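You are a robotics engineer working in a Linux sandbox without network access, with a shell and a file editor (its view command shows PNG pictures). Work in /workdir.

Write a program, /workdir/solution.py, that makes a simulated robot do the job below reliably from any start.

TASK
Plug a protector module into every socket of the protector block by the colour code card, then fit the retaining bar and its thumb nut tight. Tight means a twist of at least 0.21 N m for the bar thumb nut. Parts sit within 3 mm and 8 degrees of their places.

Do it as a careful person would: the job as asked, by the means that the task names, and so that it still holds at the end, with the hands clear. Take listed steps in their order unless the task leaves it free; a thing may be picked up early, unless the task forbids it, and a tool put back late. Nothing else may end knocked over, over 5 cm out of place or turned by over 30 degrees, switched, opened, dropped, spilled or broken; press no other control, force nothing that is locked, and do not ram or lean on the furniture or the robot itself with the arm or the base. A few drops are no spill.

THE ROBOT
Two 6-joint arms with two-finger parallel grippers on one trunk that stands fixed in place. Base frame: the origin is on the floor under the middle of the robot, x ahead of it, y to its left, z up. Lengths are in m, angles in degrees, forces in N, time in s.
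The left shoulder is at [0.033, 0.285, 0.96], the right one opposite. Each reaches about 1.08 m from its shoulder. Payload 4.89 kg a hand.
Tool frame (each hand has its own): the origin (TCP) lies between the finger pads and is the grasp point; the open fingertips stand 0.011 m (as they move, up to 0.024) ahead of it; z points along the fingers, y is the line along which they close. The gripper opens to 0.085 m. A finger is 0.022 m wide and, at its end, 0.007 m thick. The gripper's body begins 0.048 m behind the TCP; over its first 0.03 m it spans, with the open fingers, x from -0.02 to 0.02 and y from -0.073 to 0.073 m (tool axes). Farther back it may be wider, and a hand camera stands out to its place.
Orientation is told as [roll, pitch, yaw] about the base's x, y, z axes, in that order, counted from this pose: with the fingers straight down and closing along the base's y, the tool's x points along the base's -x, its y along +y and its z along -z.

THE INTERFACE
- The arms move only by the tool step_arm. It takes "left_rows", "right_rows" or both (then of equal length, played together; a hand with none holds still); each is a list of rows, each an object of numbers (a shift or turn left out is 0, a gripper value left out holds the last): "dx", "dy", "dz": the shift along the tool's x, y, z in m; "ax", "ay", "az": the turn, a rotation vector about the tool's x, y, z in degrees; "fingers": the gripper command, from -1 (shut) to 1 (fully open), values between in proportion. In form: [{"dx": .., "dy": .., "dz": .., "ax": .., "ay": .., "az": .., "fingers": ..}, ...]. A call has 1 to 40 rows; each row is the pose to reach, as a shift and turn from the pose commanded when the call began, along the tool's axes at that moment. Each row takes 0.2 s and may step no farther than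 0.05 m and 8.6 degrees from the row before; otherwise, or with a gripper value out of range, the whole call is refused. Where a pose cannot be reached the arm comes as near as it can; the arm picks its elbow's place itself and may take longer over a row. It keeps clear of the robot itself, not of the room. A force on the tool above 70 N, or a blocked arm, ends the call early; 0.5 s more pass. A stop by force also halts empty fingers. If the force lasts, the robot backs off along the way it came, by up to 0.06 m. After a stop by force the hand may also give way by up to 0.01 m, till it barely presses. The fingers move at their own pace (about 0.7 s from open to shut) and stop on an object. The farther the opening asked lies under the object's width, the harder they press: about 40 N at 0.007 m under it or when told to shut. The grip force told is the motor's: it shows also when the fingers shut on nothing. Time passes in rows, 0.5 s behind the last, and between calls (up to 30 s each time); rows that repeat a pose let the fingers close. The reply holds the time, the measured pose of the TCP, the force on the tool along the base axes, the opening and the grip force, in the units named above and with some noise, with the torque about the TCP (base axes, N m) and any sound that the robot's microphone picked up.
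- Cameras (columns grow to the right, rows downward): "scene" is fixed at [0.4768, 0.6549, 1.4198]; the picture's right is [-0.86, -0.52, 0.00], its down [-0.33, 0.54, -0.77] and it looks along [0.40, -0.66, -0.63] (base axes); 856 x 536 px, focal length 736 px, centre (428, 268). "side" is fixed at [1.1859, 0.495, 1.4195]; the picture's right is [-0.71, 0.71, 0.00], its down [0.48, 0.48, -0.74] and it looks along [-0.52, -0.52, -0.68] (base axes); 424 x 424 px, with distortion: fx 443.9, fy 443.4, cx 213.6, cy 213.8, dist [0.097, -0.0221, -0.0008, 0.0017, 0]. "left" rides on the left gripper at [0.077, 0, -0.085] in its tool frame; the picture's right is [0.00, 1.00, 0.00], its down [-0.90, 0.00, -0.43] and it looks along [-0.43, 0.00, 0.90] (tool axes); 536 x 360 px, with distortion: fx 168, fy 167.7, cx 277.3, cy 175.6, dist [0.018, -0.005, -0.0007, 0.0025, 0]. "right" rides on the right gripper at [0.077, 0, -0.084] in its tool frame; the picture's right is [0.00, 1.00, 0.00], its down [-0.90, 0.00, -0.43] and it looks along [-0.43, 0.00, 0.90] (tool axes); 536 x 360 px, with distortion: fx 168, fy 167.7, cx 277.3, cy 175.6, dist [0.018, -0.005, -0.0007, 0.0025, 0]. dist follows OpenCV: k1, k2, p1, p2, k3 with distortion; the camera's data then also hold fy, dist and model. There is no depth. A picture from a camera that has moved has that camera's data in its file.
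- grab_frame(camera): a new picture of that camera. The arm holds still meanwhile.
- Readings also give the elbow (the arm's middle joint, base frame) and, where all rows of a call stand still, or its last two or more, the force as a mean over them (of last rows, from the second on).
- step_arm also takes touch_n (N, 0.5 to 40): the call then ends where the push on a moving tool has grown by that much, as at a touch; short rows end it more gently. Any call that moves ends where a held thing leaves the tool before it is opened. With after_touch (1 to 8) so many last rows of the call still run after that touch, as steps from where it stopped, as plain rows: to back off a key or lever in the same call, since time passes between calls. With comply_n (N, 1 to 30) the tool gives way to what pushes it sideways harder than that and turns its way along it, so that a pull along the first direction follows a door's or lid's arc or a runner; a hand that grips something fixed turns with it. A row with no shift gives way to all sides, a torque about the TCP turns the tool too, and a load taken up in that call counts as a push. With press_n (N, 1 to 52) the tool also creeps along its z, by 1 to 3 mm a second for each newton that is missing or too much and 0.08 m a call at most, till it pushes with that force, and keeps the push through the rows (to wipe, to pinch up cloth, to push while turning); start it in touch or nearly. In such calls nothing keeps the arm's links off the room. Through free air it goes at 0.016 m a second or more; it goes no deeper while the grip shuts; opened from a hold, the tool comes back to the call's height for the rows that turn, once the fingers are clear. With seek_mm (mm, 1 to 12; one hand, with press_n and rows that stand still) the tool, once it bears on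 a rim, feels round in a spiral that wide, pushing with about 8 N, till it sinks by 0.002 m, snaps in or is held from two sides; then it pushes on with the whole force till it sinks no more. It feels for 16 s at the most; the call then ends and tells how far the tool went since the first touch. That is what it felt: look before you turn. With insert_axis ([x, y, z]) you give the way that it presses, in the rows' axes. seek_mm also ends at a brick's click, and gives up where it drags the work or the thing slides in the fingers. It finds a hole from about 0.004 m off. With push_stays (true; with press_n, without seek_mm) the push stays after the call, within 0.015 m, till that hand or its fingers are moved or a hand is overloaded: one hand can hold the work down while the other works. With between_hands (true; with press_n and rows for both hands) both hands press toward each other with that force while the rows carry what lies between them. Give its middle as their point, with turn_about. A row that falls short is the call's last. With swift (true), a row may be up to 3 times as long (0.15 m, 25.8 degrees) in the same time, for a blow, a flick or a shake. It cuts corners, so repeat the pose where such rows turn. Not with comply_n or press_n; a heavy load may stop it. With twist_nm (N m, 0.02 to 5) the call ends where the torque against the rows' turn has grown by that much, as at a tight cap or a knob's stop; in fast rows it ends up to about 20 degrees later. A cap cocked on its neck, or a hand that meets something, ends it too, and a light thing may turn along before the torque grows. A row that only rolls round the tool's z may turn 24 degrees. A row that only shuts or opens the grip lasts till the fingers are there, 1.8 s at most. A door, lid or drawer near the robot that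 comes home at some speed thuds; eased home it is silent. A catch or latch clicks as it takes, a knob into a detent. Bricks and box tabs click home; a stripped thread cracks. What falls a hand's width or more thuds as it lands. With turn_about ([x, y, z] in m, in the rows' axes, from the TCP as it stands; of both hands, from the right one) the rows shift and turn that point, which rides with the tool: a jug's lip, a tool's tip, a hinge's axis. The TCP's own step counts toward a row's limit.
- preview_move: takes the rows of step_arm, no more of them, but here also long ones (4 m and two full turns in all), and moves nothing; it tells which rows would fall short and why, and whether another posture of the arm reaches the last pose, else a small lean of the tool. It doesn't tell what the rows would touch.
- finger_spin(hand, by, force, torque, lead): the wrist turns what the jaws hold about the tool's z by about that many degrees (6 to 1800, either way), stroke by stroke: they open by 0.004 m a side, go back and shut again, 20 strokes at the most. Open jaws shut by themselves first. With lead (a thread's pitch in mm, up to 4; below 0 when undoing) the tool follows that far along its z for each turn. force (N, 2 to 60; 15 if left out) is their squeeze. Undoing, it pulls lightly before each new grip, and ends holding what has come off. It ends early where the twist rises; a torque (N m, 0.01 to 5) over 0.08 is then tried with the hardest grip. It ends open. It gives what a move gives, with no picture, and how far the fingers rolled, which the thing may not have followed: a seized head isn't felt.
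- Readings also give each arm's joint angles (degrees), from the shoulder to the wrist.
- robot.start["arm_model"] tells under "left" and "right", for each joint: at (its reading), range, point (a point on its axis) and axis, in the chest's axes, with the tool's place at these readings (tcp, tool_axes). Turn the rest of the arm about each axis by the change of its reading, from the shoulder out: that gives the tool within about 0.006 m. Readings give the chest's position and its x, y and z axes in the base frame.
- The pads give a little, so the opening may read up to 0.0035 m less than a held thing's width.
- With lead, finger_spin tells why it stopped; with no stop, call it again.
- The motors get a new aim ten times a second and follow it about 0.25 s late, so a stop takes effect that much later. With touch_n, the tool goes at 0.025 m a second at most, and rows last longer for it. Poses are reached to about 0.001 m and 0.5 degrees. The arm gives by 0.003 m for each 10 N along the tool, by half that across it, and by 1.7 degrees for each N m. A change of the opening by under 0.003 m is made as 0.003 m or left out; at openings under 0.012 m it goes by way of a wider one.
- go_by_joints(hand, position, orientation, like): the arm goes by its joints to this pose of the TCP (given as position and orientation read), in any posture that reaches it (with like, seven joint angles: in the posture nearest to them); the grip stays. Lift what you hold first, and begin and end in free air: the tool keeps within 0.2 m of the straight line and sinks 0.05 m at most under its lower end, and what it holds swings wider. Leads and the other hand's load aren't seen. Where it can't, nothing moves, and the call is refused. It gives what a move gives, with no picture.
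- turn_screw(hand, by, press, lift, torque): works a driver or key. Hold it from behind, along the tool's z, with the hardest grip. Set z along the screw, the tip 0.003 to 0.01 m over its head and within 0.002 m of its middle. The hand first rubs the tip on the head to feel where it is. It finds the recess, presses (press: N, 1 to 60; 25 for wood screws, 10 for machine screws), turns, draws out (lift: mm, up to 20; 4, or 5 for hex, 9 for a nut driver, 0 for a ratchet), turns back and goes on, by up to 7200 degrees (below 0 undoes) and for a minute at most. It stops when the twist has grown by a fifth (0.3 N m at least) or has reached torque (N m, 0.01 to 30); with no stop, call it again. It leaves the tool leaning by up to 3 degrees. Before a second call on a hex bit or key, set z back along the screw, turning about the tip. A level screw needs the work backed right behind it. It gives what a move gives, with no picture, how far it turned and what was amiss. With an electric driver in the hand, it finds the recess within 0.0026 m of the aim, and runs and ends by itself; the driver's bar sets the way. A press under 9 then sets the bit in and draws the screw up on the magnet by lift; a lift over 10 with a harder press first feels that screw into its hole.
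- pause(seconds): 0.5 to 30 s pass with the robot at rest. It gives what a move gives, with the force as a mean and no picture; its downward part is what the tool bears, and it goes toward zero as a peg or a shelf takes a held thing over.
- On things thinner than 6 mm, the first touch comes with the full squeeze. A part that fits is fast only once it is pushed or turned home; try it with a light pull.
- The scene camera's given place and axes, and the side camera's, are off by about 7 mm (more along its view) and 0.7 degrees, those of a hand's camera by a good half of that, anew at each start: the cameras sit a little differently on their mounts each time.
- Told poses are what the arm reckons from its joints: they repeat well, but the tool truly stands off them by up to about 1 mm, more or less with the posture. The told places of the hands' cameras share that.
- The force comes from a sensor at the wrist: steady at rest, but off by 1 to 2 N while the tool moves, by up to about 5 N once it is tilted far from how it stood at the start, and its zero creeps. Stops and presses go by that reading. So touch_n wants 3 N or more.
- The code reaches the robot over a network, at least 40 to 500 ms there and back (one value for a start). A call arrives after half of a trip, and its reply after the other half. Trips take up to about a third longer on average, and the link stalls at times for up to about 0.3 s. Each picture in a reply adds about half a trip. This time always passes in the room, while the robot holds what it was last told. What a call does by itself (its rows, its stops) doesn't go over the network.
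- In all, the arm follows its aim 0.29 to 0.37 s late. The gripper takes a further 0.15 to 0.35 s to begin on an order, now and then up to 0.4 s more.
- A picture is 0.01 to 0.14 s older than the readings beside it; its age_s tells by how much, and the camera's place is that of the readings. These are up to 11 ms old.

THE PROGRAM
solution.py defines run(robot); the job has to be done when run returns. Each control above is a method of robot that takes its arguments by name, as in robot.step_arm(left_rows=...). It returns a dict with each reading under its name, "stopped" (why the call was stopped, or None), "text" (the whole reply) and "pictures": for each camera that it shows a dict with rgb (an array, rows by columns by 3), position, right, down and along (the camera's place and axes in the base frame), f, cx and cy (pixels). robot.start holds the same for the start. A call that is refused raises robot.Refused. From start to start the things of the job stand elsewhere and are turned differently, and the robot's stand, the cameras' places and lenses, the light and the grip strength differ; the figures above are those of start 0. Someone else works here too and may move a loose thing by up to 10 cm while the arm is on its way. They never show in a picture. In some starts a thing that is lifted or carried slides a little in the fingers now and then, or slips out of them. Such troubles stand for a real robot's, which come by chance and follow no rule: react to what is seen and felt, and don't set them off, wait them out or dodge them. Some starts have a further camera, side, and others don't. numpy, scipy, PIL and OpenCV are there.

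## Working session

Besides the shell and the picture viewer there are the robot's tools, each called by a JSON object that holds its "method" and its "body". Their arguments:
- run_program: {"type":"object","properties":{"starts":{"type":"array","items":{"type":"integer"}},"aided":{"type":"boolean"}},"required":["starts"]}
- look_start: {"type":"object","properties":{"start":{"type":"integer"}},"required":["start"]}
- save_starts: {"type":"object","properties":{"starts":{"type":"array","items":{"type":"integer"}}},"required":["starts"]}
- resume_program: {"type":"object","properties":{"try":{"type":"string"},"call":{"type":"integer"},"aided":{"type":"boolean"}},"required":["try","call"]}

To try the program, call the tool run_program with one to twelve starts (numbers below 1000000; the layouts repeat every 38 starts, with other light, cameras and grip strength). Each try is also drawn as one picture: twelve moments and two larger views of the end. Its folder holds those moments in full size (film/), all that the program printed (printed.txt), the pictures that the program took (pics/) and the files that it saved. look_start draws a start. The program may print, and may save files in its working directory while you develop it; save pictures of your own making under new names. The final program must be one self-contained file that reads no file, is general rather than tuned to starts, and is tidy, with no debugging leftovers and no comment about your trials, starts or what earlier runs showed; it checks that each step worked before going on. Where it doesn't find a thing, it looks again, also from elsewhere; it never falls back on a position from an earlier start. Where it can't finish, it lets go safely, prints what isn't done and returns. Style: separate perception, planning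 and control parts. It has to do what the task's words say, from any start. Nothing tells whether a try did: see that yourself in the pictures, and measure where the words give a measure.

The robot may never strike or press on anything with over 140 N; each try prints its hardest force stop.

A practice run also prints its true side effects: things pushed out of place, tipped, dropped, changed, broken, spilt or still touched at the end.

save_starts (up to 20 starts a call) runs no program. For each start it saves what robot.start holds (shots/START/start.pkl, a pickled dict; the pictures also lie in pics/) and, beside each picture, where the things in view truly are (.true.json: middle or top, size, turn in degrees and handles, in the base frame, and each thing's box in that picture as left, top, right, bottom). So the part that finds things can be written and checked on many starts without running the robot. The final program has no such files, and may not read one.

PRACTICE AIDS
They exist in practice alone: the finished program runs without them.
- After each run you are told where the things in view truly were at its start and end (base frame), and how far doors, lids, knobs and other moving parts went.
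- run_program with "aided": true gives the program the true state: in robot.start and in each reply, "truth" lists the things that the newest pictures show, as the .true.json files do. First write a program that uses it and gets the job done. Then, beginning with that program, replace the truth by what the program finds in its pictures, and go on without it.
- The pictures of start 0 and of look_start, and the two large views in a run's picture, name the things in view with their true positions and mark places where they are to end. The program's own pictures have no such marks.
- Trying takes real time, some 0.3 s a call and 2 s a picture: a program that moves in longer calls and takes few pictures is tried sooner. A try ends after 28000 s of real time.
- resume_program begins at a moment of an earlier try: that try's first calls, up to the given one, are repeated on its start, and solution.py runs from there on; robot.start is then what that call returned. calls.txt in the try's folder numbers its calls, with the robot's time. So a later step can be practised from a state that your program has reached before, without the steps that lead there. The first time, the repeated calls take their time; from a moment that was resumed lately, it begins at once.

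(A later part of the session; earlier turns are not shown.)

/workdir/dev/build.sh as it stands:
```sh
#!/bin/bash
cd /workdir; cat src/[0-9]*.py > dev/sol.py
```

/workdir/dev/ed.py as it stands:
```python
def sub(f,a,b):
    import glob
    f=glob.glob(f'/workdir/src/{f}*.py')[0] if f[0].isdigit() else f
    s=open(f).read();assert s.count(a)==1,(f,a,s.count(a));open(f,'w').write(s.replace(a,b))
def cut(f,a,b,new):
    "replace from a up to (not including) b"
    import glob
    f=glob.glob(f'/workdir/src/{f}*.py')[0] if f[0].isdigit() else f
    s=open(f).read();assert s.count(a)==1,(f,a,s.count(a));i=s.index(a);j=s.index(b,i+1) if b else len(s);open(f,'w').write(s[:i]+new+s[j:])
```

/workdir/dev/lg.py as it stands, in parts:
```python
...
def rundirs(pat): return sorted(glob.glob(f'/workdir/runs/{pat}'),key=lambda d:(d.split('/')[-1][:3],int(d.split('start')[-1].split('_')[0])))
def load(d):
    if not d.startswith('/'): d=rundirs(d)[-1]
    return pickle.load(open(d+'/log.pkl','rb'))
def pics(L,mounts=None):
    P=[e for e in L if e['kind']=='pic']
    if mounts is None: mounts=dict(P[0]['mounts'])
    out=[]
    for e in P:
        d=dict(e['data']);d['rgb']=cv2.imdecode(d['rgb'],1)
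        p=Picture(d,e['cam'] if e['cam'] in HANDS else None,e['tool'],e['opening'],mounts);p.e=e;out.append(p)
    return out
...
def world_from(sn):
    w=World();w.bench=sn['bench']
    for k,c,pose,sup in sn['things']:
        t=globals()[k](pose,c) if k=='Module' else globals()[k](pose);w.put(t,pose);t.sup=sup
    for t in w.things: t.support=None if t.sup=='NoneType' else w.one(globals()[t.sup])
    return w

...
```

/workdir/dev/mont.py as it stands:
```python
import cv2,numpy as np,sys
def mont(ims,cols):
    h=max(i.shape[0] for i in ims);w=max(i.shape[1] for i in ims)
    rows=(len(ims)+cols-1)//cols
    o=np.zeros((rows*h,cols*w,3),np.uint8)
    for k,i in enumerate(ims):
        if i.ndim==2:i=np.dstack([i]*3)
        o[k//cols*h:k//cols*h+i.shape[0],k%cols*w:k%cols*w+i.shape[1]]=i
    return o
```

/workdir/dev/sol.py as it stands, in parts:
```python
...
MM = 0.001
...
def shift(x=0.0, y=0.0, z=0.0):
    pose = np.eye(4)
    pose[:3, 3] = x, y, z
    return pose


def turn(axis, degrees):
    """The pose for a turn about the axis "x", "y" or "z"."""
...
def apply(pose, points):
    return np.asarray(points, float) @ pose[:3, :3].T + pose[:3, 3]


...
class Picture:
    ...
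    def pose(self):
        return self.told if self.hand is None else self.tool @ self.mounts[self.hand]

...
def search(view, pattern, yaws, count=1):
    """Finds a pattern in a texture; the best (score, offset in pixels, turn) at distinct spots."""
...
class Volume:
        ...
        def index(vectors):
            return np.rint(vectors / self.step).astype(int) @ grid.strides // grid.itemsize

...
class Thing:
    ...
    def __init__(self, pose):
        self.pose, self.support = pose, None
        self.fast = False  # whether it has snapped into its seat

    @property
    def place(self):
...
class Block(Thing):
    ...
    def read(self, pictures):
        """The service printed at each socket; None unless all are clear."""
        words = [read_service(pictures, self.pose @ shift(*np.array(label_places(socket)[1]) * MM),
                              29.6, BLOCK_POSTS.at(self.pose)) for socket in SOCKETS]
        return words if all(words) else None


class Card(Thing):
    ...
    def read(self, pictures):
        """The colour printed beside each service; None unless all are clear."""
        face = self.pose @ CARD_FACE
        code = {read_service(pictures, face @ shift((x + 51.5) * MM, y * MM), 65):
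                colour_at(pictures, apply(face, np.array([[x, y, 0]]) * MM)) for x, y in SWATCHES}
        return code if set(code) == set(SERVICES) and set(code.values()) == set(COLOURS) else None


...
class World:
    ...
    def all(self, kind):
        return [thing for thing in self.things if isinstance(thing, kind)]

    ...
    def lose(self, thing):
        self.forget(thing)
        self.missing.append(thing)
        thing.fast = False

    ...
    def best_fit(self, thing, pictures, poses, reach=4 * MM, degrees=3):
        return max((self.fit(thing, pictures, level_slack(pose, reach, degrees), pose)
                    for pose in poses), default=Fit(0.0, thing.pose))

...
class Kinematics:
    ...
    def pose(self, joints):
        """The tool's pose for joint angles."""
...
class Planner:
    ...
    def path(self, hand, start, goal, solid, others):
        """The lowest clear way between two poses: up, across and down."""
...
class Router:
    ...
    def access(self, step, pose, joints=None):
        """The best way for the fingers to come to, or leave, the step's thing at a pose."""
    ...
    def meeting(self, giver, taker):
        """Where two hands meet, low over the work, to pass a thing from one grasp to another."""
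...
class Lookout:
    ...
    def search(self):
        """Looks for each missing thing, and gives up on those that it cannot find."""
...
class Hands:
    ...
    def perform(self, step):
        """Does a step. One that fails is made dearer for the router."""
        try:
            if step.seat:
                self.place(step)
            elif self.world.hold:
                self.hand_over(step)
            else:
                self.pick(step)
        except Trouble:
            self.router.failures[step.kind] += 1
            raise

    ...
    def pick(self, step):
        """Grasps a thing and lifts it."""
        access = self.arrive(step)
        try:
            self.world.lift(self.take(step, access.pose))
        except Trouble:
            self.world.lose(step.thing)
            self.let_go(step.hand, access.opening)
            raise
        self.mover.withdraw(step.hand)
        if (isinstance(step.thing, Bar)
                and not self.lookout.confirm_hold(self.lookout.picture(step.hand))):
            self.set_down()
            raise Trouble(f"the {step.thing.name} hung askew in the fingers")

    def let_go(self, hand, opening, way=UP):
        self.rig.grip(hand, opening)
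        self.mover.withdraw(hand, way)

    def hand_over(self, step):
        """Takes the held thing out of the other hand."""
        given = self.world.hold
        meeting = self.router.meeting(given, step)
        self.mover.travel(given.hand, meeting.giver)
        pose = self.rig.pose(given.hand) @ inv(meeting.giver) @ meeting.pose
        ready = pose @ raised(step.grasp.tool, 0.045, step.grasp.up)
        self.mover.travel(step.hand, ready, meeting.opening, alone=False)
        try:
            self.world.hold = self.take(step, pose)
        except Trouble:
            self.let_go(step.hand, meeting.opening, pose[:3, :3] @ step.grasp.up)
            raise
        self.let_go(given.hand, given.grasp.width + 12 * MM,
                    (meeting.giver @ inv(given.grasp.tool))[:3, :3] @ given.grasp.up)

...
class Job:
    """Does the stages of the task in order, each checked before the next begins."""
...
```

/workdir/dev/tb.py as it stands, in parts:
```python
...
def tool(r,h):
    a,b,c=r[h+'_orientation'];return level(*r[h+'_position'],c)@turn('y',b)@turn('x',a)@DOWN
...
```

View /workdir/v/s.png

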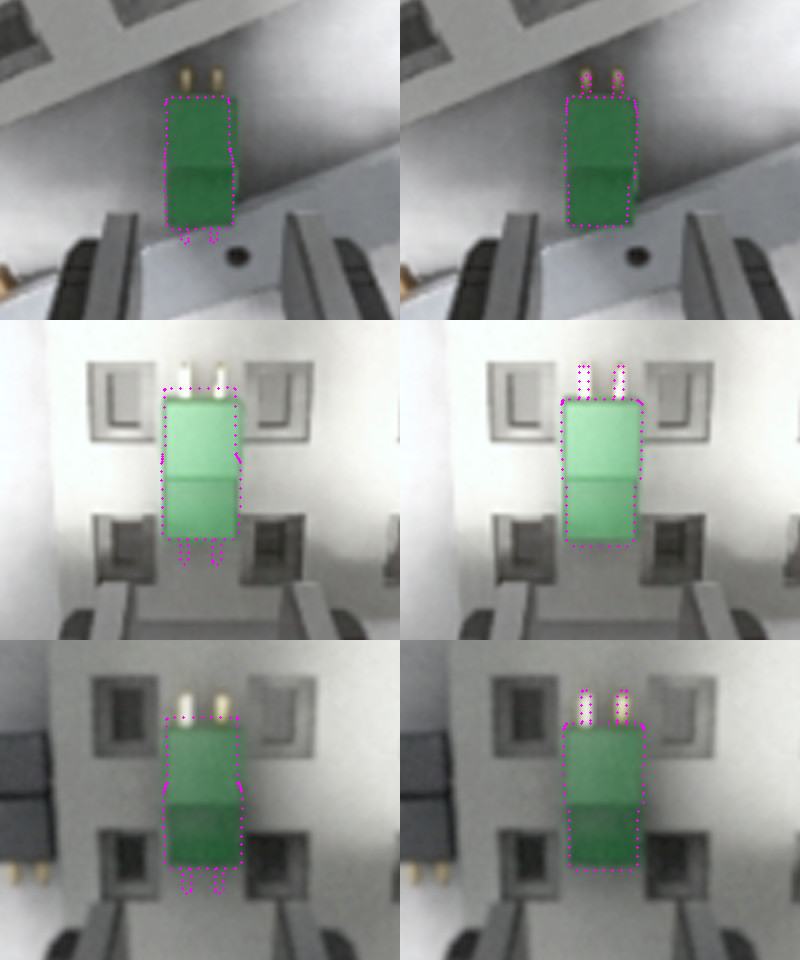

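```bash
cd /workdir/dev; ls ../runs/*/log.pkl | wc -l; cat > fl2.py <<'E'
from lg import *
import os
R=[]
for d in rundirs(sys.argv[1]):
    if not os.path.exists(d+'/log.pkl'): continue
    L=load(d);E=[e for e in L if e['kind']=='pic']
    if not E or not E[-1]['truth']: continue
    M=dict(E[-1]['mounts'])
    for p in pics([e for e in E if e['where'].endswith('pick>arrive>picture')],M):
        w=world_from(p.e['world']);tcp=p.tool[:3,3]
        ms=[t for t in w.all(Module) if abs(t.pose[2,2])<.7 and norm((t.place-tcp)[:2])<.05]
        if not ms: continue
        m=min(ms,key=lambda t:norm(t.place-tcp))
        a=w.best_fit(m,[p],[m.pose],4*MM,4)
        if a.score<.4: continue
        c=shift(*apply(a.pose,(0,0,18*MM)));fl=c@turn('z',180)@inv(c)@a.pose
        b=w.best_fit(m,[p],[fl],4*MM,4)
        T=[t for t in p.e['truth'] if 'protector module' in t['name']]
        er=lambda q:min(norm((apply(q,(0,0,.0145))-t['centre'])[:2]) for t in T)*1000
        R.append((b.score-a.score,a.score,er(a.pose),er(b.pose),d.split('/')[-1],p.e['n']))
R.sort(reverse=True)
print(len(R),np.percentile([r[0] for r in R],[5,25,50,75,95]))
for r in R[:14]: print('%.3f %.2f  %.1f %.1f %s %d'%r)
print('wrong:');
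for r in R:
    if r[2]>4: print('%.3f %.2f  %.1f %.1f %s %d'%r)
E
(timeout 550 python3 fl2.py '022_*' > /tmp/a.txt 2>&1 &  timeout 550 python3 fl2.py '01[0-9]_*' > /tmp/b.txt 2>&1; wait); cat /tmp/a.txt /tmp/b.txt
```

```text
125
105 [-0.48  -0.308 -0.158 -0.108 -0.027]
0.101 0.59  6.9 0.5 022_start8 397
0.061 0.57  7.4 0.5 022_start8 342
0.025 0.79  10.3 3.0 022_start8 330
0.017 0.88  1.1 8.9 022_start35 222
-0.019 0.59  0.2 9.0 022_start2 97
-0.024 0.48  7.7 2.2 022_start20 378
-0.041 0.71  1.6 7.3 022_start8 489
-0.051 0.57  0.3 8.1 022_start21 397
-0.053 0.80  1.3 7.3 022_start20 172
-0.055 0.71  0.8 5.5 022_start20 405
-0.062 0.88  0.9 7.5 022_start35 108
-0.065 0.63  1.0 7.8 022_start8 209
-0.070 0.67  0.8 7.8 022_start35 377
-0.075 0.69  0.7 8.7 022_start5 264
wrong:
0.101 0.59  6.9 0.5 022_start8 397
0.061 0.57  7.4 0.5 022_start8 342
0.025 0.79  10.3 3.0 022_start8 330
-0.024 0.48  7.7 2.2 022_start20 378
-0.106 0.49  10.4 14.3 022_start2 392
418 [-0.44  -0.323 -0.184 -0.13  -0.065]
0.135 0.70  0.3 8.6 016_start31 155
0.088 0.83  2.9 10.0 011_start30 115
0.039 0.81  3.1 10.2 012_start30 130
0.035 0.53  8.7 1.9 011_start36 190
0.001 0.73  0.2 6.1 017_start120 152
-0.005 0.71  0.5 5.3 013_start73 118
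-0.022 0.70  1.1 7.1 011_start1 165
-0.027 0.71  0.9 6.0 013_start44 171
-0.029 0.71  0.5 6.5 012_start23 273
-0.038 0.69  0.9 8.9 015_start28 394
-0.039 0.77  0.5 6.6 012_start23 227
-0.045 0.75  1.1 5.3 013_start55 98
-0.047 0.75  0.5 6.0 012_start23 202
-0.047 0.69  1.0 5.0 013_start44 278
wrong:
0.035 0.53  8.7 1.9 011_start36 190
```

```bash
cd /workdir/runs; python3 - <<'E'
import re,glob,numpy as np
n=0;bad=[]
for f in sorted(glob.glob('*/out.txt')):
    for l in open(f):
        m=re.search(r'studied \w+ module ([\d.]+)/.*err\((\S+) (\S+) (\S+)',l)
        if m and float(m[1])>.6:
            n+=1
            if np.hypot(float(m[2]),float(m[3]))>4: bad.append((f,l.strip()[:30],l[l.index('err'):].strip(),m[1]))
print(n,len(bad));[print(b) for b in bad]
print('hand-over failures')
for f in sorted(glob.glob('*/out.txt')):
    T=open(f).read().split('\n');last=''
    if f.startswith('022_start8') or int(f[:3])<10: continue
    for i,l in enumerate(T):
        if ' route ' in l: last=l
        if l.startswith('Trying') and ('missed' in l or 'met something' in l) and re.search(r'\] [LR]:(handle|head|rim)',last) and float(re.search(r'([\d.]+)\s*\]',last)[1])>.785:
            print(f,last.strip()[:70],'|',l[14:60],'|',[x.strip()[:50] for x in T[i-2:i] if 'took' in x or 'closed' in x],'->',[x.strip()[10:45] for x in T[i+1:i+5] if 'took' in x or 'Trying' in x])
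E
```

```text
129 0
hand-over failures
```

```bash
cd /workdir/dev; python3 - <<'E'
from ed import *
sub('64','''        """Takes the held thing out of the other hand."""''','''        """Takes the held thing out of the other hand. Failing that, it is to be put down."""''')
sub('64','''        except Trouble:
            self.let_go(step.hand, meeting.opening,''','''        except Trouble:
            given.grasp.exact, step.thing.doubtful = False, True
            self.let_go(step.hand, meeting.opening,''')
sub('64','''        self.let_go(step.hand, access.opening)

    def line_up''','''        self.let_go(step.hand, access.opening)
        if step.thing.doubtful:
            self.world.lose(step.thing)

    def line_up''')
sub('25','''        self.fast = False  # whether it has snapped into its seat
''','''        self.fast = False  # whether it has snapped into its seat
        self.doubtful = False  # whether it has felt other than it looked
''')
sub('25','''        self.missing.append(thing)
        thing.fast = False''','''        self.missing.append(thing)
        thing.fast = thing.doubtful = False''')
E
cat > injf.py <<'E'

_survey0=Job.survey
def _survey(self):
    _survey0(self)
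    for m in self.world.all(Module):
        if abs(m.pose[2,2])<.7:
            c=shift(*apply(m.pose,(0,0,18*MM)));m.pose=c@turn('z',180)@inv(c)@m.pose;print('FLIPPED',m.name)
Job.survey=_survey
E
cat go.sh; ./go.sh injf.py; for d in ../runs/021_start*; do echo $d $(grep -m1 -A12 surveyed $d/out.txt | grep -c "module err"); done
```

```text
#!/bin/bash
cd /workdir/dev; ./build.sh; cat sol.py $1 logger.py > ../solution.py; python3 -m pyflakes sol.py 2>/dev/null | grep -v "'note'"; python3 -c "import sys;sys.path.insert(0,'..');import solution"; date
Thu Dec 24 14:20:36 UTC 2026
../runs/021_start0 4
../runs/021_start13 4
../runs/021_start16 2
../runs/021_start17 3
../runs/021_start22 5
../runs/021_start24 3
../runs/021_start27 3
../runs/021_start30 4
../runs/021_start31 3
../runs/021_start33 6
../runs/021_start34 2
../runs/021_start37 2
```

{"method": "run_program", "body": {"starts": [16,34,37,17], "aided": true}}

```text
start 16: the program ran to its end; ended at 1075 s after 388 calls; force stops 0; side effects: none; picture: runs/023_start16/film.png
truly, at the start (base frame, m): protector block middle [0.833, 0.205, 0.77], turned -90.0 degrees; retaining bar middle [0.954, -0.07, 0.753], turned -89.0 degrees; protector module middle [0.76, 0.042, 0.748], turned 174.0 degrees; protector module middle [0.833, -0.113, 0.768], turned -90.0 degrees; protector module middle [0.791, -0.029, 0.768], turned -90.0 degrees; protector module middle [0.833, -0.029, 0.768], turned -90.0 degrees; protector module middle [0.875, -0.071, 0.768], turned -90.0 degrees; protector module middle [0.791, -0.071, 0.768], turned -90.0 degrees; protector module middle [0.833, -0.071, 0.768], turned -90.0 degrees; protector module middle [0.791, -0.113, 0.768], turned -90.0 degrees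; protector module middle [0.912, -0.111, 0.748], turned 3.0 degrees; protector module middle [0.875, 0.013, 0.768], turned -90.0 degrees; protector module middle [0.833, 0.013, 0.768], turned -90.0 degrees; protector module middle [0.875, -0.029, 0.768], turned -90.0 degrees; bar thumb nut middle [0.819, -0.167, 0.752], turned -173.0 degrees; module holder middle [0.833, -0.05, 0.75], turned -90.0 degrees
truly, at the end (base frame, m): protector block middle [0.833, 0.205, 0.77], turned -90.0 degrees; retaining bar middle [0.833, 0.206, 0.788], turned -90.0 degrees; protector module middle [0.852, 0.12, 0.779], turned -90.0 degrees; protector module middle [0.814, 0.12, 0.779], turned 90.0 degrees; protector module middle [0.852, 0.29, 0.778], turned -90.0 degrees; protector module middle [0.814, 0.29, 0.779], turned -90.0 degrees; protector module middle [0.814, 0.222, 0.779], turned 90.0 degrees; protector module middle [0.814, 0.154, 0.779], turned -90.0 degrees; protector module middle [0.852, 0.188, 0.779], turned -90.0 degrees; protector module middle [0.852, 0.222, 0.779], turned 90.0 degrees; protector module middle [0.852, 0.154, 0.778], turned 90.0 degrees; protector module middle [0.852, 0.256, 0.779], turned -90.0 degrees; protector module middle [0.814, 0.256, 0.779], turned -90.0 degrees; protector module middle [0.814, 0.188, 0.779], turned -90.0 degrees; bar thumb nut middle [0.833, 0.205, 0.804], turned 156.0 degrees

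start 34: the program ran to its end; ended at 1271 s after 434 calls; force stops 0; side effects: none; picture: runs/023_start34/film.png
truly, at the start (base frame, m): protector block middle [0.883, 0.105, 0.77], turned -90.0 degrees; retaining bar middle [1.011, -0.165, 0.753], turned -85.0 degrees; protector module middle [0.841, -0.105, 0.768], turned -89.0 degrees; protector module middle [0.886, -0.23, 0.768], turned -89.0 degrees; protector module middle [0.789, -0.11, 0.748], turned -173.0 degrees; protector module middle [0.884, -0.146, 0.768], turned -89.0 degrees; protector module middle [0.927, -0.187, 0.768], turned -89.0 degrees; protector module middle [0.843, -0.189, 0.768], turned -89.0 degrees; protector module middle [0.885, -0.188, 0.768], turned -89.0 degrees; protector module middle [0.803, -0.209, 0.748], turned -12.0 degrees; protector module middle [0.928, -0.229, 0.768], turned -89.0 degrees; protector module middle [0.925, -0.103, 0.768], turned -89.0 degrees; protector module middle [0.883, -0.104, 0.768], turned -89.0 degrees; protector module middle [0.926, -0.145, 0.768], turned -89.0 degrees; bar thumb nut middle [0.863, -0.313, 0.752], turned 103.0 degrees
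truly, at the end (base frame, m): protector block middle [0.883, 0.105, 0.77], turned -90.0 degrees; retaining bar middle [0.883, 0.106, 0.788], turned -90.0 degrees; protector module middle [0.902, 0.19, 0.779], turned -90.0 degrees; protector module middle [0.864, 0.02, 0.779], turned 90.0 degrees; protector module middle [0.864, 0.156, 0.779], turned -90.0 degrees; protector module middle [0.864, 0.19, 0.779], turned -90.0 degrees; protector module middle [0.902, 0.054, 0.779], turned -90.0 degrees; protector module middle [0.864, 0.054, 0.779], turned -91.0 degrees; protector module middle [0.902, 0.088, 0.778], turned 90.0 degrees; protector module middle [0.902, 0.122, 0.779], turned 90.0 degrees; protector module middle [0.864, 0.122, 0.779], turned -90.0 degrees; protector module middle [0.902, 0.156, 0.779], turned -90.0 degrees; protector module middle [0.902, 0.02, 0.779], turned -90.0 degrees; protector module middle [0.864, 0.088, 0.779], turned -90.0 degrees; bar thumb nut middle [0.883, 0.105, 0.804], turned 160.0 degrees

start 37: the program ran to its end; ended at 1458 s after 553 calls; force stops 0; side effects: none; picture: runs/023_start37/film.png
truly, at the start (base frame, m): protector block middle [0.883, 0.155, 0.77], turned -90.0 degrees; retaining bar middle [1.012, -0.117, 0.753], turned -95.0 degrees; protector module middle [0.857, -0.019, 0.768], turned -92.0 degrees; protector module middle [0.896, -0.146, 0.768], turned -92.0 degrees; protector module middle [0.786, -0.046, 0.748], turned -45.0 degrees; protector module middle [0.898, -0.062, 0.768], turned -92.0 degrees; protector module middle [0.939, -0.105, 0.768], turned -92.0 degrees; protector module middle [0.801, -0.143, 0.748], turned -160.0 degrees; protector module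 middle [0.897, -0.104, 0.768], turned -92.0 degrees; protector module middle [0.854, -0.145, 0.768], turned -92.0 degrees; protector module middle [0.938, -0.147, 0.768], turned -92.0 degrees; protector module middle [0.941, -0.021, 0.768], turned -92.0 degrees; protector module middle [0.899, -0.02, 0.768], turned -92.0 degrees; protector module middle [0.94, -0.063, 0.768], turned -92.0 degrees; bar thumb nut middle [0.879, -0.235, 0.752], turned 177.0 degrees; module holder middle [0.898, -0.083, 0.75], turned -92.0 degrees
truly, at the end (base frame, m): protector block middle [0.883, 0.155, 0.77], turned -90.0 degrees; retaining bar middle [0.883, 0.155, 0.788], turned -90.0 degrees; protector module middle [0.902, 0.239, 0.779], turned -90.0 degrees; protector module middle [0.864, 0.07, 0.779], turned -90.0 degrees; protector module middle [0.902, 0.07, 0.779], turned -90.0 degrees; protector module middle [0.902, 0.138, 0.779], turned 90.0 degrees; protector module middle [0.864, 0.172, 0.778], turned 90.0 degrees; protector module middle [0.902, 0.172, 0.778], turned 90.0 degrees; protector module middle [0.864, 0.24, 0.779], turned -90.0 degrees; protector module middle [0.864, 0.104, 0.779], turned -91.0 degrees; protector module middle [0.902, 0.104, 0.779], turned -90.0 degrees; protector module middle [0.902, 0.206, 0.779], turned 90.0 degrees; protector module middle [0.864, 0.206, 0.779], turned -91.0 degrees; protector module middle [0.864, 0.138, 0.779], turned -90.0 degrees; bar thumb nut middle [0.883, 0.155, 0.804], turned -140.0 degrees

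start 17: the program ran to its end; ended at 1344 s after 482 calls; force stops 0; side effects: none; picture: runs/023_start17/film.png
truly, at the start (base frame, m): protector block middle [0.883, 0.105, 0.77], turned -90.0 degrees; retaining bar middle [1.007, -0.161, 0.753], turned -91.0 degrees; protector module middle [0.789, -0.022, 0.748], turned 153.0 degrees; protector module middle [0.883, -0.213, 0.768], turned -90.0 degrees; protector module middle [0.841, -0.129, 0.768], turned -90.0 degrees; protector module middle [0.883, -0.129, 0.768], turned -90.0 degrees; protector module middle [0.925, -0.171, 0.768], turned -90.0 degrees; protector module middle [0.801, -0.162, 0.748], turned -26.0 degrees; protector module middle [0.883, -0.171, 0.768], turned -90.0 degrees; protector module middle [0.841, -0.213, 0.768], turned -90.0 degrees; protector module middle [0.925, -0.213, 0.768], turned -90.0 degrees; protector module middle [0.94, -0.045, 0.748], turned -121.0 degrees; protector module middle [0.883, -0.087, 0.768], turned -90.0 degrees; protector module middle [0.925, -0.129, 0.768], turned -90.0 degrees; bar thumb nut middle [0.875, -0.29, 0.752], turned -70.0 degrees
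truly, at the end (base frame, m): protector block middle [0.883, 0.105, 0.77], turned -90.0 degrees; retaining bar middle [0.882, 0.106, 0.788], turned -90.0 degrees; protector module middle [0.902, 0.02, 0.779], turned -90.0 degrees; protector module middle [0.864, 0.088, 0.779], turned -90.0 degrees; protector module middle [0.902, 0.19, 0.779], turned -90.0 degrees; protector module middle [0.864, 0.19, 0.779], turned -90.0 degrees; protector module middle [0.902, 0.054, 0.779], turned -90.0 degrees; protector module middle [0.902, 0.122, 0.779], turned 90.0 degrees; protector module middle [0.902, 0.088, 0.779], turned 90.0 degrees; protector module middle [0.864, 0.054, 0.779], turned -90.0 degrees; protector module middle [0.864, 0.122, 0.779], turned -90.0 degrees; protector module middle [0.902, 0.156, 0.779], turned -90.0 degrees; protector module middle [0.864, 0.156, 0.779], turned -90.0 degrees; protector module middle [0.864, 0.02, 0.779], turned -90.0 degrees; bar thumb nut middle [0.883, 0.105, 0.804], turned -27.0 degrees
```

```bash
cd /workdir/runs; for d in 023_*; do echo == $d; grep -E "FLIPPED|Trying|Done|Not done|studied" $d/out.txt | cut -c1-70; done
```

```text
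== 023_start16
FLIPPED green module
FLIPPED black module
Trying again: the left hand missed the black module.
   #225 t520 studied black module 0.79/375 moved [  0.2   0.8  36.6   
Trying again: the black module is not where it was.
   #246 t582 studied black module 0.68/377 moved [59.3 -1.4  5.6 -5.4 
Trying again: the green module is not where it was.
   #292 t690 studied green module 0.79/375 moved [ -0.1   0.3  35.8 17
Done: every socket has its module, the bar is on and the thumb nut is 
== 023_start17
FLIPPED black module
FLIPPED black module
FLIPPED blue module
Trying again: the left hand missed the black module.
   #184 t447 studied black module 0.72/359 moved [  -0.1    0.4   36.6
Trying again: the left hand missed the black module.
   #240 t591 studied black module 0.80/371 moved [ -0.6  -0.3  35.2  -
Trying again: the left hand missed the blue module.
   #359 t878 studied blue module 0.79/380 moved [ -0.5   0.2  35.3  -0
Done: every socket has its module, the bar is on and the thumb nut is 
== 023_start34
FLIPPED black module
FLIPPED black module
Trying again: the left hand missed the black module.
   #116 t277 studied black module 0.74/354 moved [   0.2   -0.3   37.3
Trying again: the black module is not where it was.
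   #320 t768 studied black module 0.84/380 moved [   0.2    0.5   35.5
Done: every socket has its module, the bar is on and the thumb nut is 
== 023_start37
FLIPPED black module
FLIPPED black module
Trying again: the left hand missed the black module.
   #137 t323 studied black module 0.69/369 moved [  -0.1    0.5   37.4
Trying again: the left hand missed the black module.
   #178 t422 studied black module 0.76/362 moved [  -0.     0.2   35.6
Trying again: the blue module slipped out of the left hand.
   #298 t676 studied blue module 0.74/346 moved [  9.    6.2 -30.4  25
   #379 t881 studied blue module 0.73/354 moved [  5.7   0.4   6.3   2
Done: every socket has its module, the bar is on and the thumb nut is 
```

```bash
cd /workdir/dev; cat final.sh; ./final.sh; wc ../solution.py
```

```text
#!/bin/bash
cd /workdir/dev; ./build.sh; grep -vE '^\s*note\(' sol.py > ../solution.py; cd ..; python3 -m pyflakes solution.py; python3 -c "import solution"; awk 'length>100{print FILENAME": "FNR}' solution.py; wc -l solution.py; date
solution.py: 1683
2627 solution.py
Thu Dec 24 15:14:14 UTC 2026
  2627  15145 126176 ../solution.py
python3.13: No module named pyflakes
```

```bash
cd /workdir; sed -n 1683p solution.py; cat src/10_geometry.py src/20_picture.py src/21_outline.py
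```

```text
        steps = (self.set_aside(other) for other in sorted(gaps, key=gaps.get) if gaps[other] < 0.06)
"""Fill a protector block by its colour code card, then fit the retaining bar and thumb nut.

The hand cameras find the parts and read the card and the sockets' labels. Each part is then
brought to its seat, by way of the other hand or the holder where it needs a new grasp, and is
checked there by touch, sound and sight. A part that slips or is moved is looked for again.

The file has five parts: geometry and the dimensions of the parts, perception (pictures to
poses), planning (poses to grasps and paths), control (paths to robot calls) and the job.
Lengths are in metres and angles in degrees; a pose is a 4 x 4 matrix in the base frame.
"""
import contextlib
import copy
import functools
import heapq
import itertools
from collections import Counter
from dataclasses import dataclass, field, replace

import cv2
import numpy as np
from numpy.linalg import inv, norm
from scipy.ndimage import gaussian_filter, maximum_filter, maximum_filter1d
from scipy.optimize import least_squares
from scipy.spatial.distance import cdist
from scipy.spatial.transform import Rotation

MM = 0.001
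X, Y, UP = np.eye(3)
HANDS = ("left", "right")
OTHER = {"left": "right", "right": "left"}


class Trouble(Exception):
    """A step did not work out, and may be tried again."""


class Impasse(Exception):
    """There is no way to go on."""


# ======================================================================================
# Geometry
# ======================================================================================

def shift(x=0.0, y=0.0, z=0.0):
    pose = np.eye(4)
    pose[:3, 3] = x, y, z
    return pose


def turn(axis, degrees):
    """The pose for a turn about the axis "x", "y" or "z"."""
    i, j = {"x": (1, 2), "y": (2, 0), "z": (0, 1)}[axis]
    cos, sin = np.cos(np.radians(degrees)), np.sin(np.radians(degrees))
    pose = np.eye(4)
    pose[i, i], pose[i, j], pose[j, i], pose[j, j] = cos, -sin, sin, cos
    return pose


def motion(vector):
    """The pose for a shift and a rotation vector (in radians)."""
    pose = shift(*vector[:3])
    pose[:3, :3] = cv2.Rodrigues(np.array(vector[3:6], float))[0]
    return pose


def motion_of(pose):
    return np.r_[pose[:3, 3], Rotation.from_matrix(pose[:3, :3]).as_rotvec()]


def level(x, y, z, yaw):
    return shift(x, y, z) @ turn("z", yaw)


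def yaw_of(pose):
    return np.degrees(np.arctan2(pose[1, 0], pose[0, 0]))


def raised(pose, height, up=UP):
    return shift(*height * up) @ pose


def unit(vector):
    return np.asarray(vector) / norm(vector)


def frame(y, z):
    """The turn that has these directions as its y and z axes."""
    pose = np.eye(4)
    pose[:3, :3] = np.c_[np.cross(unit(y), unit(z)), unit(y), unit(z)]
    return pose


def apply(pose, points):
    return np.asarray(points, float) @ pose[:3, :3].T + pose[:3, 3]


def distance(a, b):
    return norm(a[:3, 3] - b[:3, 3])


def angle(a, b):
    return np.degrees(norm(motion_of(inv(a) @ b)[3:]))


def between(a, b, share):
    return a @ motion(share * motion_of(inv(a) @ b))


class Boxes:
    """A solid, as a union of oriented boxes."""

    SIGNS = np.array(list(itertools.product((-1, 1), repeat=3)), float)

    def __init__(self, poses=(), halves=()):
        self.poses = np.array(poses, float).reshape(-1, 4, 4)
        self.halves = np.array(halves, float).reshape(-1, 3)

    def __add__(self, other):
        return union([self, other])

    def at(self, pose):
        return Boxes(pose @ self.poses, self.halves)

    def grown(self, margin):
        return Boxes(self.poses, self.halves + margin)

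    def corners(self):
        local = self.SIGNS * self.halves[:, None]
        return local @ self.poses[:, :3, :3].transpose(0, 2, 1) + self.poses[:, None, :3, 3]

    def bottom(self):
        return self.corners()[..., 2].min()

    def contains(self, points):
        inside = np.zeros(len(points), bool)
        for pose, half in zip(self.poses, self.halves):
            inside |= (np.abs(apply(inv(pose), points)) < half).all(1)
        return inside

    def hit(self, origin, rays):
        """How far along each ray the solid begins; infinity where the ray misses it."""
        rays = np.asarray(rays, np.float32)
        flat = rays.reshape(-1, 3).T
        nearest = np.full(flat.shape[1], np.inf, np.float32)
        for pose, half in zip(self.poses.astype(np.float32), self.halves):
            start = (origin - pose[:3, 3]) @ pose[:3, :3]
            slope = 1 / (pose[:3, :3].T @ flat + np.float32(1e-9))
            low = np.float32(-half - start)[:, None] * slope
            high = np.float32(half - start)[:, None] * slope
            enter, leave = np.minimum(low, high).max(0), np.maximum(low, high).min(0)
            np.minimum(nearest, enter, out=nearest, where=(enter < leave) & (leave > 0))
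        return nearest.reshape(rays.shape[:-1])

    def gap(self, other, limit=0.03):
        """The gap to another solid, up to a limit, by separating axes; negative in overlap."""
        offsets = other.poses[None, :, :3, 3] - self.poses[:, None, :3, 3]
        extents = [(np.abs(s.poses[:, :3, :3]) @ s.halves[..., None])[..., 0]
                   for s in (self, other)]
        i, j = np.nonzero((np.abs(offsets) < extents[0][:, None] + extents[1] + limit).all(2))
        if not len(i):
            return limit
        faces = np.concatenate([self.poses[i, :3, :3], other.poses[j, :3, :3]], 2)
        normals = faces.transpose(0, 2, 1)
        crossed = np.cross(normals[:, :3, None], normals[:, None, 3:]).reshape(-1, 9, 3)
        lengths = norm(crossed, axis=2, keepdims=True)
        crossed = np.where(lengths > 1e-3, crossed / (lengths + 1e-12), normals[:, :1])
        axes = np.concatenate([normals, crossed], 1)
        spans = np.abs(axes @ faces) @ np.c_[self.halves[i], other.halves[j]][..., None]
        return min(limit, (np.abs(axes @ offsets[i, j, :, None]) - spans).max(1).min())


def box(x, y, z):
    """A box from its extents in mm; each is a (low, high) pair, or a size about zero."""
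    ends = np.array([e if isinstance(e, tuple) else (-e / 2, e / 2) for e in (x, y, z)]) * MM
    return Boxes(shift(*ends.mean(1)), np.abs(ends[:, 1] - ends[:, 0]) / 2)


def drum(diameter, z):
    """A twelve-sided prism about the z axis, in mm."""
    slab = box(diameter, diameter * np.tan(np.pi / 12), z)
    return union(slab.at(turn("z", yaw)) for yaw in range(0, 180, 30))


def union(solids):
    solids = [Boxes(), *solids]
    return Boxes(np.concatenate([solid.poses for solid in solids]),
                 np.concatenate([solid.halves for solid in solids]))


def pair(solid):
    return solid + solid.at(turn("z", 180))


# ======================================================================================
# Perception
# ======================================================================================

def blur(image, sigma):
    across, down = np.ones(2) * sigma
    return cv2.GaussianBlur(image, (0, 0), across, sigmaY=down)


def sample(image, pixels):
    pixels = np.asarray(pixels, np.float32)
    return cv2.remap(image, pixels[..., 0], pixels[..., 1], cv2.INTER_CUBIC,
                     borderMode=cv2.BORDER_REPLICATE)


def balanced(rgb):
    """Takes the colour cast out, judged by the bright and nearly grey pixels."""
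    colours = rgb[::4, ::4].reshape(-1, 3)
    pale = (colours.min(1) > np.maximum(0.7 * colours.max(1), 70)) & (colours.max(1) < 250)
    if pale.sum() < 100:
        return rgb
    return rgb / np.median(colours[pale] / colours[pale].mean(1, keepdims=True), 0)


class Picture:
    """A camera picture. For a hand camera, its pose is the tool's pose times the mount."""

    def __init__(self, data, hand=None, tool=None, opening=None, mounts=None):
        self.hand, self.tool, self.opening, self.mounts = hand, tool, opening, mounts
        self.load = Boxes()  # what the hand holds in front of the camera
        self.told = np.eye(4)
        self.told[:3] = np.array([data[k] for k in ("right", "down", "along", "position")]).T
        self.focal = np.array([data["f"], data.get("fy", data["f"])], float)
        self.centre = np.array([data["cx"], data["cy"]], float)
        self.lens = np.array(data.get("dist", np.zeros(5)), float)
        self.rgb = balanced(np.asarray(data["rgb"])[..., :3].astype(np.float32))
        self.light = blur((self.rgb / 255) ** 2, 0.7)
        self.tone = np.log(self.rgb.mean(2) + 12)
        self.size = np.array(self.tone.shape[::-1])

    @property
    def pose(self):
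        return self.told if self.hand is None else self.tool @ self.mounts[self.hand]

    @property
    def eye(self):
        return self.pose[:3, 3]

    def project(self, points):
        """The pixels at which points of the base frame show."""
        local = apply(inv(self.pose), points)
        depth = np.maximum(local[..., 2], 1e-4)
        x, y = np.clip(local[..., 0] / depth, -2, 2), np.clip(local[..., 1] / depth, -1.5, 1.5)
        k1, k2, p1, p2, k3 = self.lens
        r = x * x + y * y
        gain = 1 + r * (k1 + r * (k2 + r * k3))
        bent = np.stack([x * gain + 2 * p1 * x * y + p2 * (r + 2 * x * x),
                         y * gain + 2 * p2 * x * y + p1 * (r + 2 * y * y)], -1)
        return bent * self.focal + self.centre

    def rays(self, pixels):
        pixels = np.asarray(pixels, float)
        bent = ((pixels - self.centre) / self.focal).reshape(-1, 1, 2)
        flat = cv2.undistortPoints(bent, np.eye(3), self.lens).reshape(pixels.shape)
        return np.concatenate([flat, np.ones_like(flat[..., :1])], -1) @ self.pose[:3, :3].T

    def on_level(self, pixels, height):
        """Where the pixels' rays meet a level plane."""
        rays = self.rays(pixels)
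        return self.eye + rays * (height - self.eye[2]) / np.minimum(rays[..., 2:], -1e-3)

    def own(self, margin=2 * MM):
        """The camera's own hand and its load, with a margin round the fingers."""
        if self.hand is None or margin is None:
            return Boxes()
        hand = finger_solid(self.opening).grown(margin) + palm_solid(self.opening).grown(2 * MM)
        return hand.at(self.tool) + self.load

    def shows(self, points, screens=Boxes(), margin=2 * MM):
        """Which points are in the frame, not behind the screens and a margin off the own hand."""
        pixels, screens = self.project(points), screens + self.own(margin)
        inside = ((pixels > 2) & (pixels < self.size - 3)).all(-1)
        return inside & (screens.hit(self.eye, np.asarray(points) - self.eye) > 0.995)

    def flattened(self, plane, size, step, screens=Boxes(), image=None):
        """The picture drawn on a plane (x to the right, y up), and where that is seen."""
        columns, rows = round(size[0] / step), round(size[1] / step)
        x, y = np.meshgrid(np.arange(columns) - (columns - 1) / 2,
                           (rows - 1) / 2 - np.arange(rows))
        points = apply(plane, np.stack([x, y, 0 * x], -1) * step)
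        seen = self.shows(points[1::3, 1::3], screens).astype(np.float32)
        seen = cv2.resize(seen, (columns, rows)) > 0.9
        return sample(self.tone if image is None else image, self.project(points)), seen


class Drawing:
    """A flat pattern, drawn in mm about its middle in the layout of Picture.flattened."""

    FINE = 4

    def __init__(self, size, step, background=0.0):
        self.shape = (round(size[0] / step), round(size[1] / step))
        self.scale = self.FINE * MM / step
        self.canvas = np.full((self.shape[1] * self.FINE, self.shape[0] * self.FINE),
                              background, np.float32)

    def fill(self, x, y, width, height, ink):
        """Fills a rectangle with a number or with a picture."""
        middle = np.array(self.canvas.shape[::-1]) / 2 + np.array([x, -y]) * self.scale
        half = np.array([width, height]) * self.scale / 2
        (left, top), (right, bottom) = np.round([middle - half, middle + half]).astype(int)
        if isinstance(ink, np.ndarray):
            ink = cv2.resize(ink, (right - left, bottom - top), interpolation=cv2.INTER_AREA)
        self.canvas[top:bottom, left:right] = ink

    def image(self):
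        return cv2.resize(self.canvas, self.shape, interpolation=cv2.INTER_AREA)


def lettering(text):
    """The text in bold sans-serif strokes, cropped to its ink."""
    sheet = np.zeros((120, 70 * len(text) + 40), np.uint8)
    left = 20
    for letter in text:
        glyph = np.zeros((120, 120), np.uint8)
        cv2.putText(glyph, letter, (20, 90), cv2.FONT_HERSHEY_SIMPLEX, 2, 255, 8)
        inked = np.flatnonzero(glyph.any(0))
        glyph = glyph[:, inked[0]:inked[-1] + 1] if len(inked) else glyph[:, :12]
        snug = 3 if letter in "AVT" else 0
        sheet[:, left - snug:left - snug + glyph.shape[1]] |= glyph
        left += glyph.shape[1] + 7 - 2 * snug
    x, y, width, height = cv2.boundingRect(sheet)
    return sheet[y:y + height, x:x + width].astype(np.float32) / 255


def detail(image, seen, fine, coarse):
    """A band-pass of the seen part of an image; zero elsewhere."""
    weight = np.ones(image.shape, np.float32) * seen
    sharp, smooth = (blur(image * weight, s) / (blur(weight, s) + 1e-4) for s in (fine, coarse))
    return (sharp - smooth) * weight


def best_match(image, pattern):
    """The best correlation, and the pattern's offset (right, up) there from the middle."""
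    scores = cv2.matchTemplate(image, pattern, cv2.TM_CCORR)
    energy = cv2.matchTemplate(image * image, np.ones_like(pattern), cv2.TM_CCORR)
    scores /= np.sqrt(np.maximum(energy, 0.2 * energy.mean()) * np.sum(pattern ** 2) + 1e-12)
    _, score, _, (column, row) = cv2.minMaxLoc(scores)
    offset = np.array([column, row]) - (np.array(scores.shape[::-1]) - 1) / 2
    for axis, line in enumerate((scores[row, max(column - 1, 0):column + 2],
                                 scores[max(row - 1, 0):row + 2, column])):
        if len(line) == 3:
            offset[axis] += (line[2] - line[0]) / (2 * (2 * line[1] - line[0] - line[2]) + 1e-9)
    return score, offset * (1, -1)


def texture(image, seen=True, faint=0.04):
    """Dark-and-light detail and edge directions, each levelled so that lighting hardly counts."""
    smooth = blur(image, 0.8)
    slope_y, slope_x = np.gradient(detail(smooth, seen, 0.3, 3))
    power = slope_x ** 2 + slope_y ** 2 + (faint / 2) ** 2
    layers = [np.tanh(detail(image, seen, 0.8, 4) / (3 * faint)),
              (slope_x ** 2 - slope_y ** 2) / power, 2 * slope_x * slope_y / power]
    return np.dstack([layer * seen for layer in layers]).astype(np.float32)


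def search(view, pattern, yaws, count=1):
    """Finds a pattern in a texture; the best (score, offset in pixels, turn) at distinct spots."""
    middle, scores = (np.array(pattern.shape[::-1]) - 1) / 2, []
    for yaw in yaws:
        warp = cv2.getRotationMatrix2D(tuple(middle), float(yaw), 1)
        half = np.ceil(np.abs(warp[:, :2]) @ middle).astype(int)
        warp[:, 2] += half - middle
        turned = texture(cv2.warpAffine(pattern, warp, 2 * half + 1,
                                        borderMode=cv2.BORDER_REPLICATE), faint=0.1)
        padded = np.pad(view, ((half[1],) * 2, (half[0],) * 2, (0, 0)))
        scores.append(cv2.matchTemplate(padded, turned, cv2.TM_CCORR) / np.sum(turned ** 2))
    best, turns, found = np.max(scores, 0), np.argmax(scores, 0), []
    for _ in range(count):
        _, score, _, spot = cv2.minMaxLoc(best)
        offset = (spot - (np.array(best.shape[::-1]) - 1) / 2) * (1, -1)
        found.append((score, offset, yaws[turns[spot[::-1]]]))
        cv2.circle(best, spot, 8, -1, -1)
    return found


def find_flat(pictures, pattern, around, span, yaws, step, count=1, screens=Boxes()):
    """The best (score, pose) of a flat pattern within a span of the plane about a pose."""
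    flats = [picture.flattened(around, np.ones(2) * span, step, screens) for picture in pictures]
    cover = np.maximum(sum(seen for _, seen in flats), 1).astype(np.float32)
    view = sum(texture(*flat) for flat in flats) / cover[..., None]
    return [(score, around @ level(*offset * step, 0, yaw))
            for score, offset, yaw in search(view, pattern(step), yaws, count)]


# ---- Fitting the outline of a model to the edges in pictures ----

# Weights of red, green and blue under which a surface stands out from its surroundings.
HUES = {"black": (-0.33, -0.33, -0.33), "blue": (-1.0, 0.0, 0.8), "red": (0.8, -1.2, 0.2),
        "green": (-0.9, 1.2, -0.5), "brass": (0.5, 0.35, -1.0), "any": (0.0, 0.0, 0.0)}


def edge(start, end, outward, hue, spacing=2.5):
    """Rows of (point, direction, outward side, hue) along a straight edge, given in mm."""
    start, end = np.array(start, float), np.array(end, float)
    count = max(1, round(norm(end - start) / spacing))
    points = start + (end - start) * (np.arange(count)[:, None] + 0.7) / (count + 0.4)
    rest = [(end - start) / norm(end - start), outward, HUES[hue]]
    return np.concatenate([points[:, None] * MM, np.tile(rest, (count, 1, 1))], 1)


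def polygon(corners, hue, spacing=2.5):
    """The edges of a level polygon, whose corners run anticlockwise."""
    corners = np.c_[corners, np.zeros(len(corners))]
    return np.concatenate([edge(a, b, np.cross(b - a, (0, 0, 1)) / norm(b - a), hue, spacing)
                           for a, b in zip(corners, np.roll(corners, -1, 0))])


def rectangle(width, height, hue, spacing=2.5):
    return polygon(np.array([(-1, -1), (1, -1), (1, 1), (-1, 1)]) * (width, height) / 2,
                   hue, spacing)


def circle(diameter, hue, count=12):
    around = np.linspace(0, 2 * np.pi, count, endpoint=False)
    radius = diameter / 2 / np.cos(np.pi / count)
    return polygon(radius * np.c_[np.cos(around), np.sin(around)], hue, diameter)


def placed(edges, *poses):
    """The edges once at each of the poses."""
    return np.concatenate([np.concatenate([apply(pose, edges[:, :1]),
                                           edges[:, 1:3] @ pose[:3, :3].T, edges[:, 3:]], 1)
                           for pose in poses])


@functools.cache
def creases(solid):
    """Points along the edges of a solid's boxes, with the normals of both adjoining faces."""
    rows = []
    for pose, half in zip(solid.poses, solid.halves):
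        for along, first, second in itertools.product(range(3), (-1, 1), (-1, 1)):
            run, a, b = np.roll(np.eye(3), -along, 0) * [[1], [first], [second]]
            line = edge((a + b - run) * half / MM, (a + b + run) * half / MM, a, "any")
            rows.append(placed(line, pose))
            rows[-1][:, 3] = pose[:3, :3] @ b
    return np.concatenate(rows)


def silhouette(solid, pose, eye, hue, whole=None):
    """The edges that bound a solid (or that part of a whole) as seen from a point."""
    eye, rows = apply(inv(pose), eye), creases(solid)
    facing = np.einsum("nk,nfk->nf", eye - rows[:, 0], rows[:, 2:])
    rows = rows[facing.prod(1) < 0]
    outward = np.cross(rows[:, 1], rows[:, 0] - eye)
    side = np.sign(np.sum(outward * rows[:, 2:].sum(1), 1))
    rows[:, 2], rows[:, 3] = outward * (side / norm(outward, axis=1))[:, None], HUES[hue]
    free = np.isinf((whole or solid).hit(eye, rows[:, 0] + 0.6 * MM * rows[:, 2] - eye))
    return placed(rows[free], pose)


class Probe:
    """What a picture shows on short lines across the visible ones of some edges."""

    STEP = 0.5  # pixels between samples

    def __init__(self, picture, edges, reach, screens=Boxes(), margin=1.5 * MM):
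        edges = edges[picture.shows(edges[:, 0] + 0.3 * MM * edges[:, 2], screens, margin)]
        self.picture, self.points, self.count = picture, edges[:, 0], len(edges)
        if not self.count:
            return
        self.pixels = picture.project(self.points)
        along, outward = (picture.project(self.points + 0.1 * MM * edges[:, k]) - self.pixels
                          for k in (1, 2))
        across = along[:, ::-1] * (1, -1) / (norm(along, axis=1, keepdims=True) + 1e-12)
        self.normals = across * np.sign(np.sum(across * outward, 1, keepdims=True))
        near = norm(self.points - picture.eye, axis=1).min()
        self.middle = int((2 * reach * picture.focal[0] / near + 5) / self.STEP)
        offsets = np.arange(-self.middle, self.middle + 1)[:, None] * self.STEP
        colours = sample(picture.light, self.pixels[:, None] + offsets * self.normals[:, None])
        slopes = -np.gradient(colours, self.STEP, axis=1)
        self.slope = np.where(edges[:, 3].any(1, keepdims=True),
                              np.einsum("ntc,nc->nt", slopes, edges[:, 3]),
                              np.abs(slopes).mean(2))
        bright = np.maximum(maximum_filter1d(colours.max(2), 11), 1e-3)
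        faint = 0.05 * bright + 0.008 * np.sqrt(bright)
        self.strength = self.slope / np.hypot(maximum_filter1d(np.abs(self.slope), 11), faint)
        self.strength = maximum_filter1d(np.maximum(self.strength, 0) ** 2, 3)

    def shifts(self, points):
        """How far other places of the points lie along the lines, in pixels."""
        return np.sum((self.picture.project(points) - self.pixels) * self.normals, -1)

    def support(self, shifts):
        """How much of an edge, from 0 to 1, each line shows at a shift."""
        index = np.clip(np.rint(shifts / self.STEP).astype(int) + self.middle, 0, 2 * self.middle)
        return self.strength[np.arange(self.count), index]

    def peaks(self, shifts):
        """The shifts of the nearest edges, and the trust in them."""
        lines, index = np.arange(self.count), np.arange(1, 2 * self.middle)
        before, at, after = self.slope[:, :-2], self.slope[:, 1:-1], self.slope[:, 2:]
        away = (index - self.middle) * self.STEP - np.reshape(shifts, (-1, 1))
        trust = self.strength[:, 1:-1] * (at >= before) * (at > after) * np.exp(-away ** 2 / 5)
        best = trust.argmax(1)
        before, at, after = before[lines, best], at[lines, best], after[lines, best]
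        fine = np.clip((after - before) / (2 * (2 * at - before - after) + 1e-9), -0.5, 0.5)
        return (best + 1 + fine - self.middle) * self.STEP, trust[lines, best]


@dataclass(order=True)
class Fit:
    """A fitted pose, the share of its outline that is borne out, and the count of points seen."""
    score: float
    pose: np.ndarray = field(compare=False)
    count: int = 0


def slack(reach, degrees, plane):
    """Freedom to shift in a plane and to turn about its z axis, as small motions."""
    moves = [shift(x=reach), shift(y=reach), turn("z", degrees)][:3 if degrees else 2]
    return [(plane, motion_of(move)) for move in moves]


def level_slack(pose, reach, degrees):
    return slack(reach, degrees, shift(*pose[:3, 3]))


def fit(pictures, outline, pose, freedom, screens=Boxes(), margin=1.5 * MM):
    """Moves a pose within its freedom till outline(pose, picture) lies on the pictures' edges."""
    def moved(amounts):
        steps = [plane @ motion(amount * vector) @ inv(plane)
                 for amount, (plane, vector) in zip(amounts, freedom)]
        return functools.reduce(np.matmul, steps)

    amounts, units = np.zeros(len(freedom)), np.eye(len(freedom))
    reach = sum(norm(vector[:3]) / 2 + 0.04 * norm(vector[3:]) for _, vector in freedom)
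    for coarse in (True, True, False):
        guess = moved(amounts) @ pose
        probes = [Probe(p, outline(guess, p), reach * coarse, screens, margin) for p in pictures]
        probes = [probe for probe in probes if probe.count]
        if sum(probe.count for probe in probes) < 6:
            return Fit(0.0, pose)
        rates = [np.array([probe.shifts(apply(moved(one / 20), probe.points)) * 20
                           for one in units]) for probe in probes]
        step = np.zeros(len(freedom))
        if coarse:
            counts = np.clip(np.ceil(np.quantile(np.abs(np.hstack(rates)), 0.9, axis=1)), 1, 14)
            counts[3:] = 0
            grid = np.array(list(itertools.product(
                *(np.arange(-n, n + 1) / max(n, 1) for n in counts))))
            scores = np.hstack([probe.support((grid - amounts) @ rate)
                                for probe, rate in zip(probes, rates)])
            step = grid[np.argmax(scores.mean(1) - 0.02 * np.sum(grid ** 2, 1))] - amounts
        peaks, trust = np.hstack([probe.peaks(step @ rate) for probe, rate in zip(probes, rates)])
        rate = np.hstack(rates)
        for _ in range(4):
            weighted = rate * trust / (0.25 + (peaks - step @ rate) ** 2)
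            step = np.linalg.solve(weighted @ rate.T + 4 * units, weighted @ peaks - 4 * amounts)
        amounts += step
    support = np.hstack([probe.support(step @ rate) for probe, rate in zip(probes, rates)])
    return Fit(support.mean(), moved(amounts) @ pose, len(support))
```

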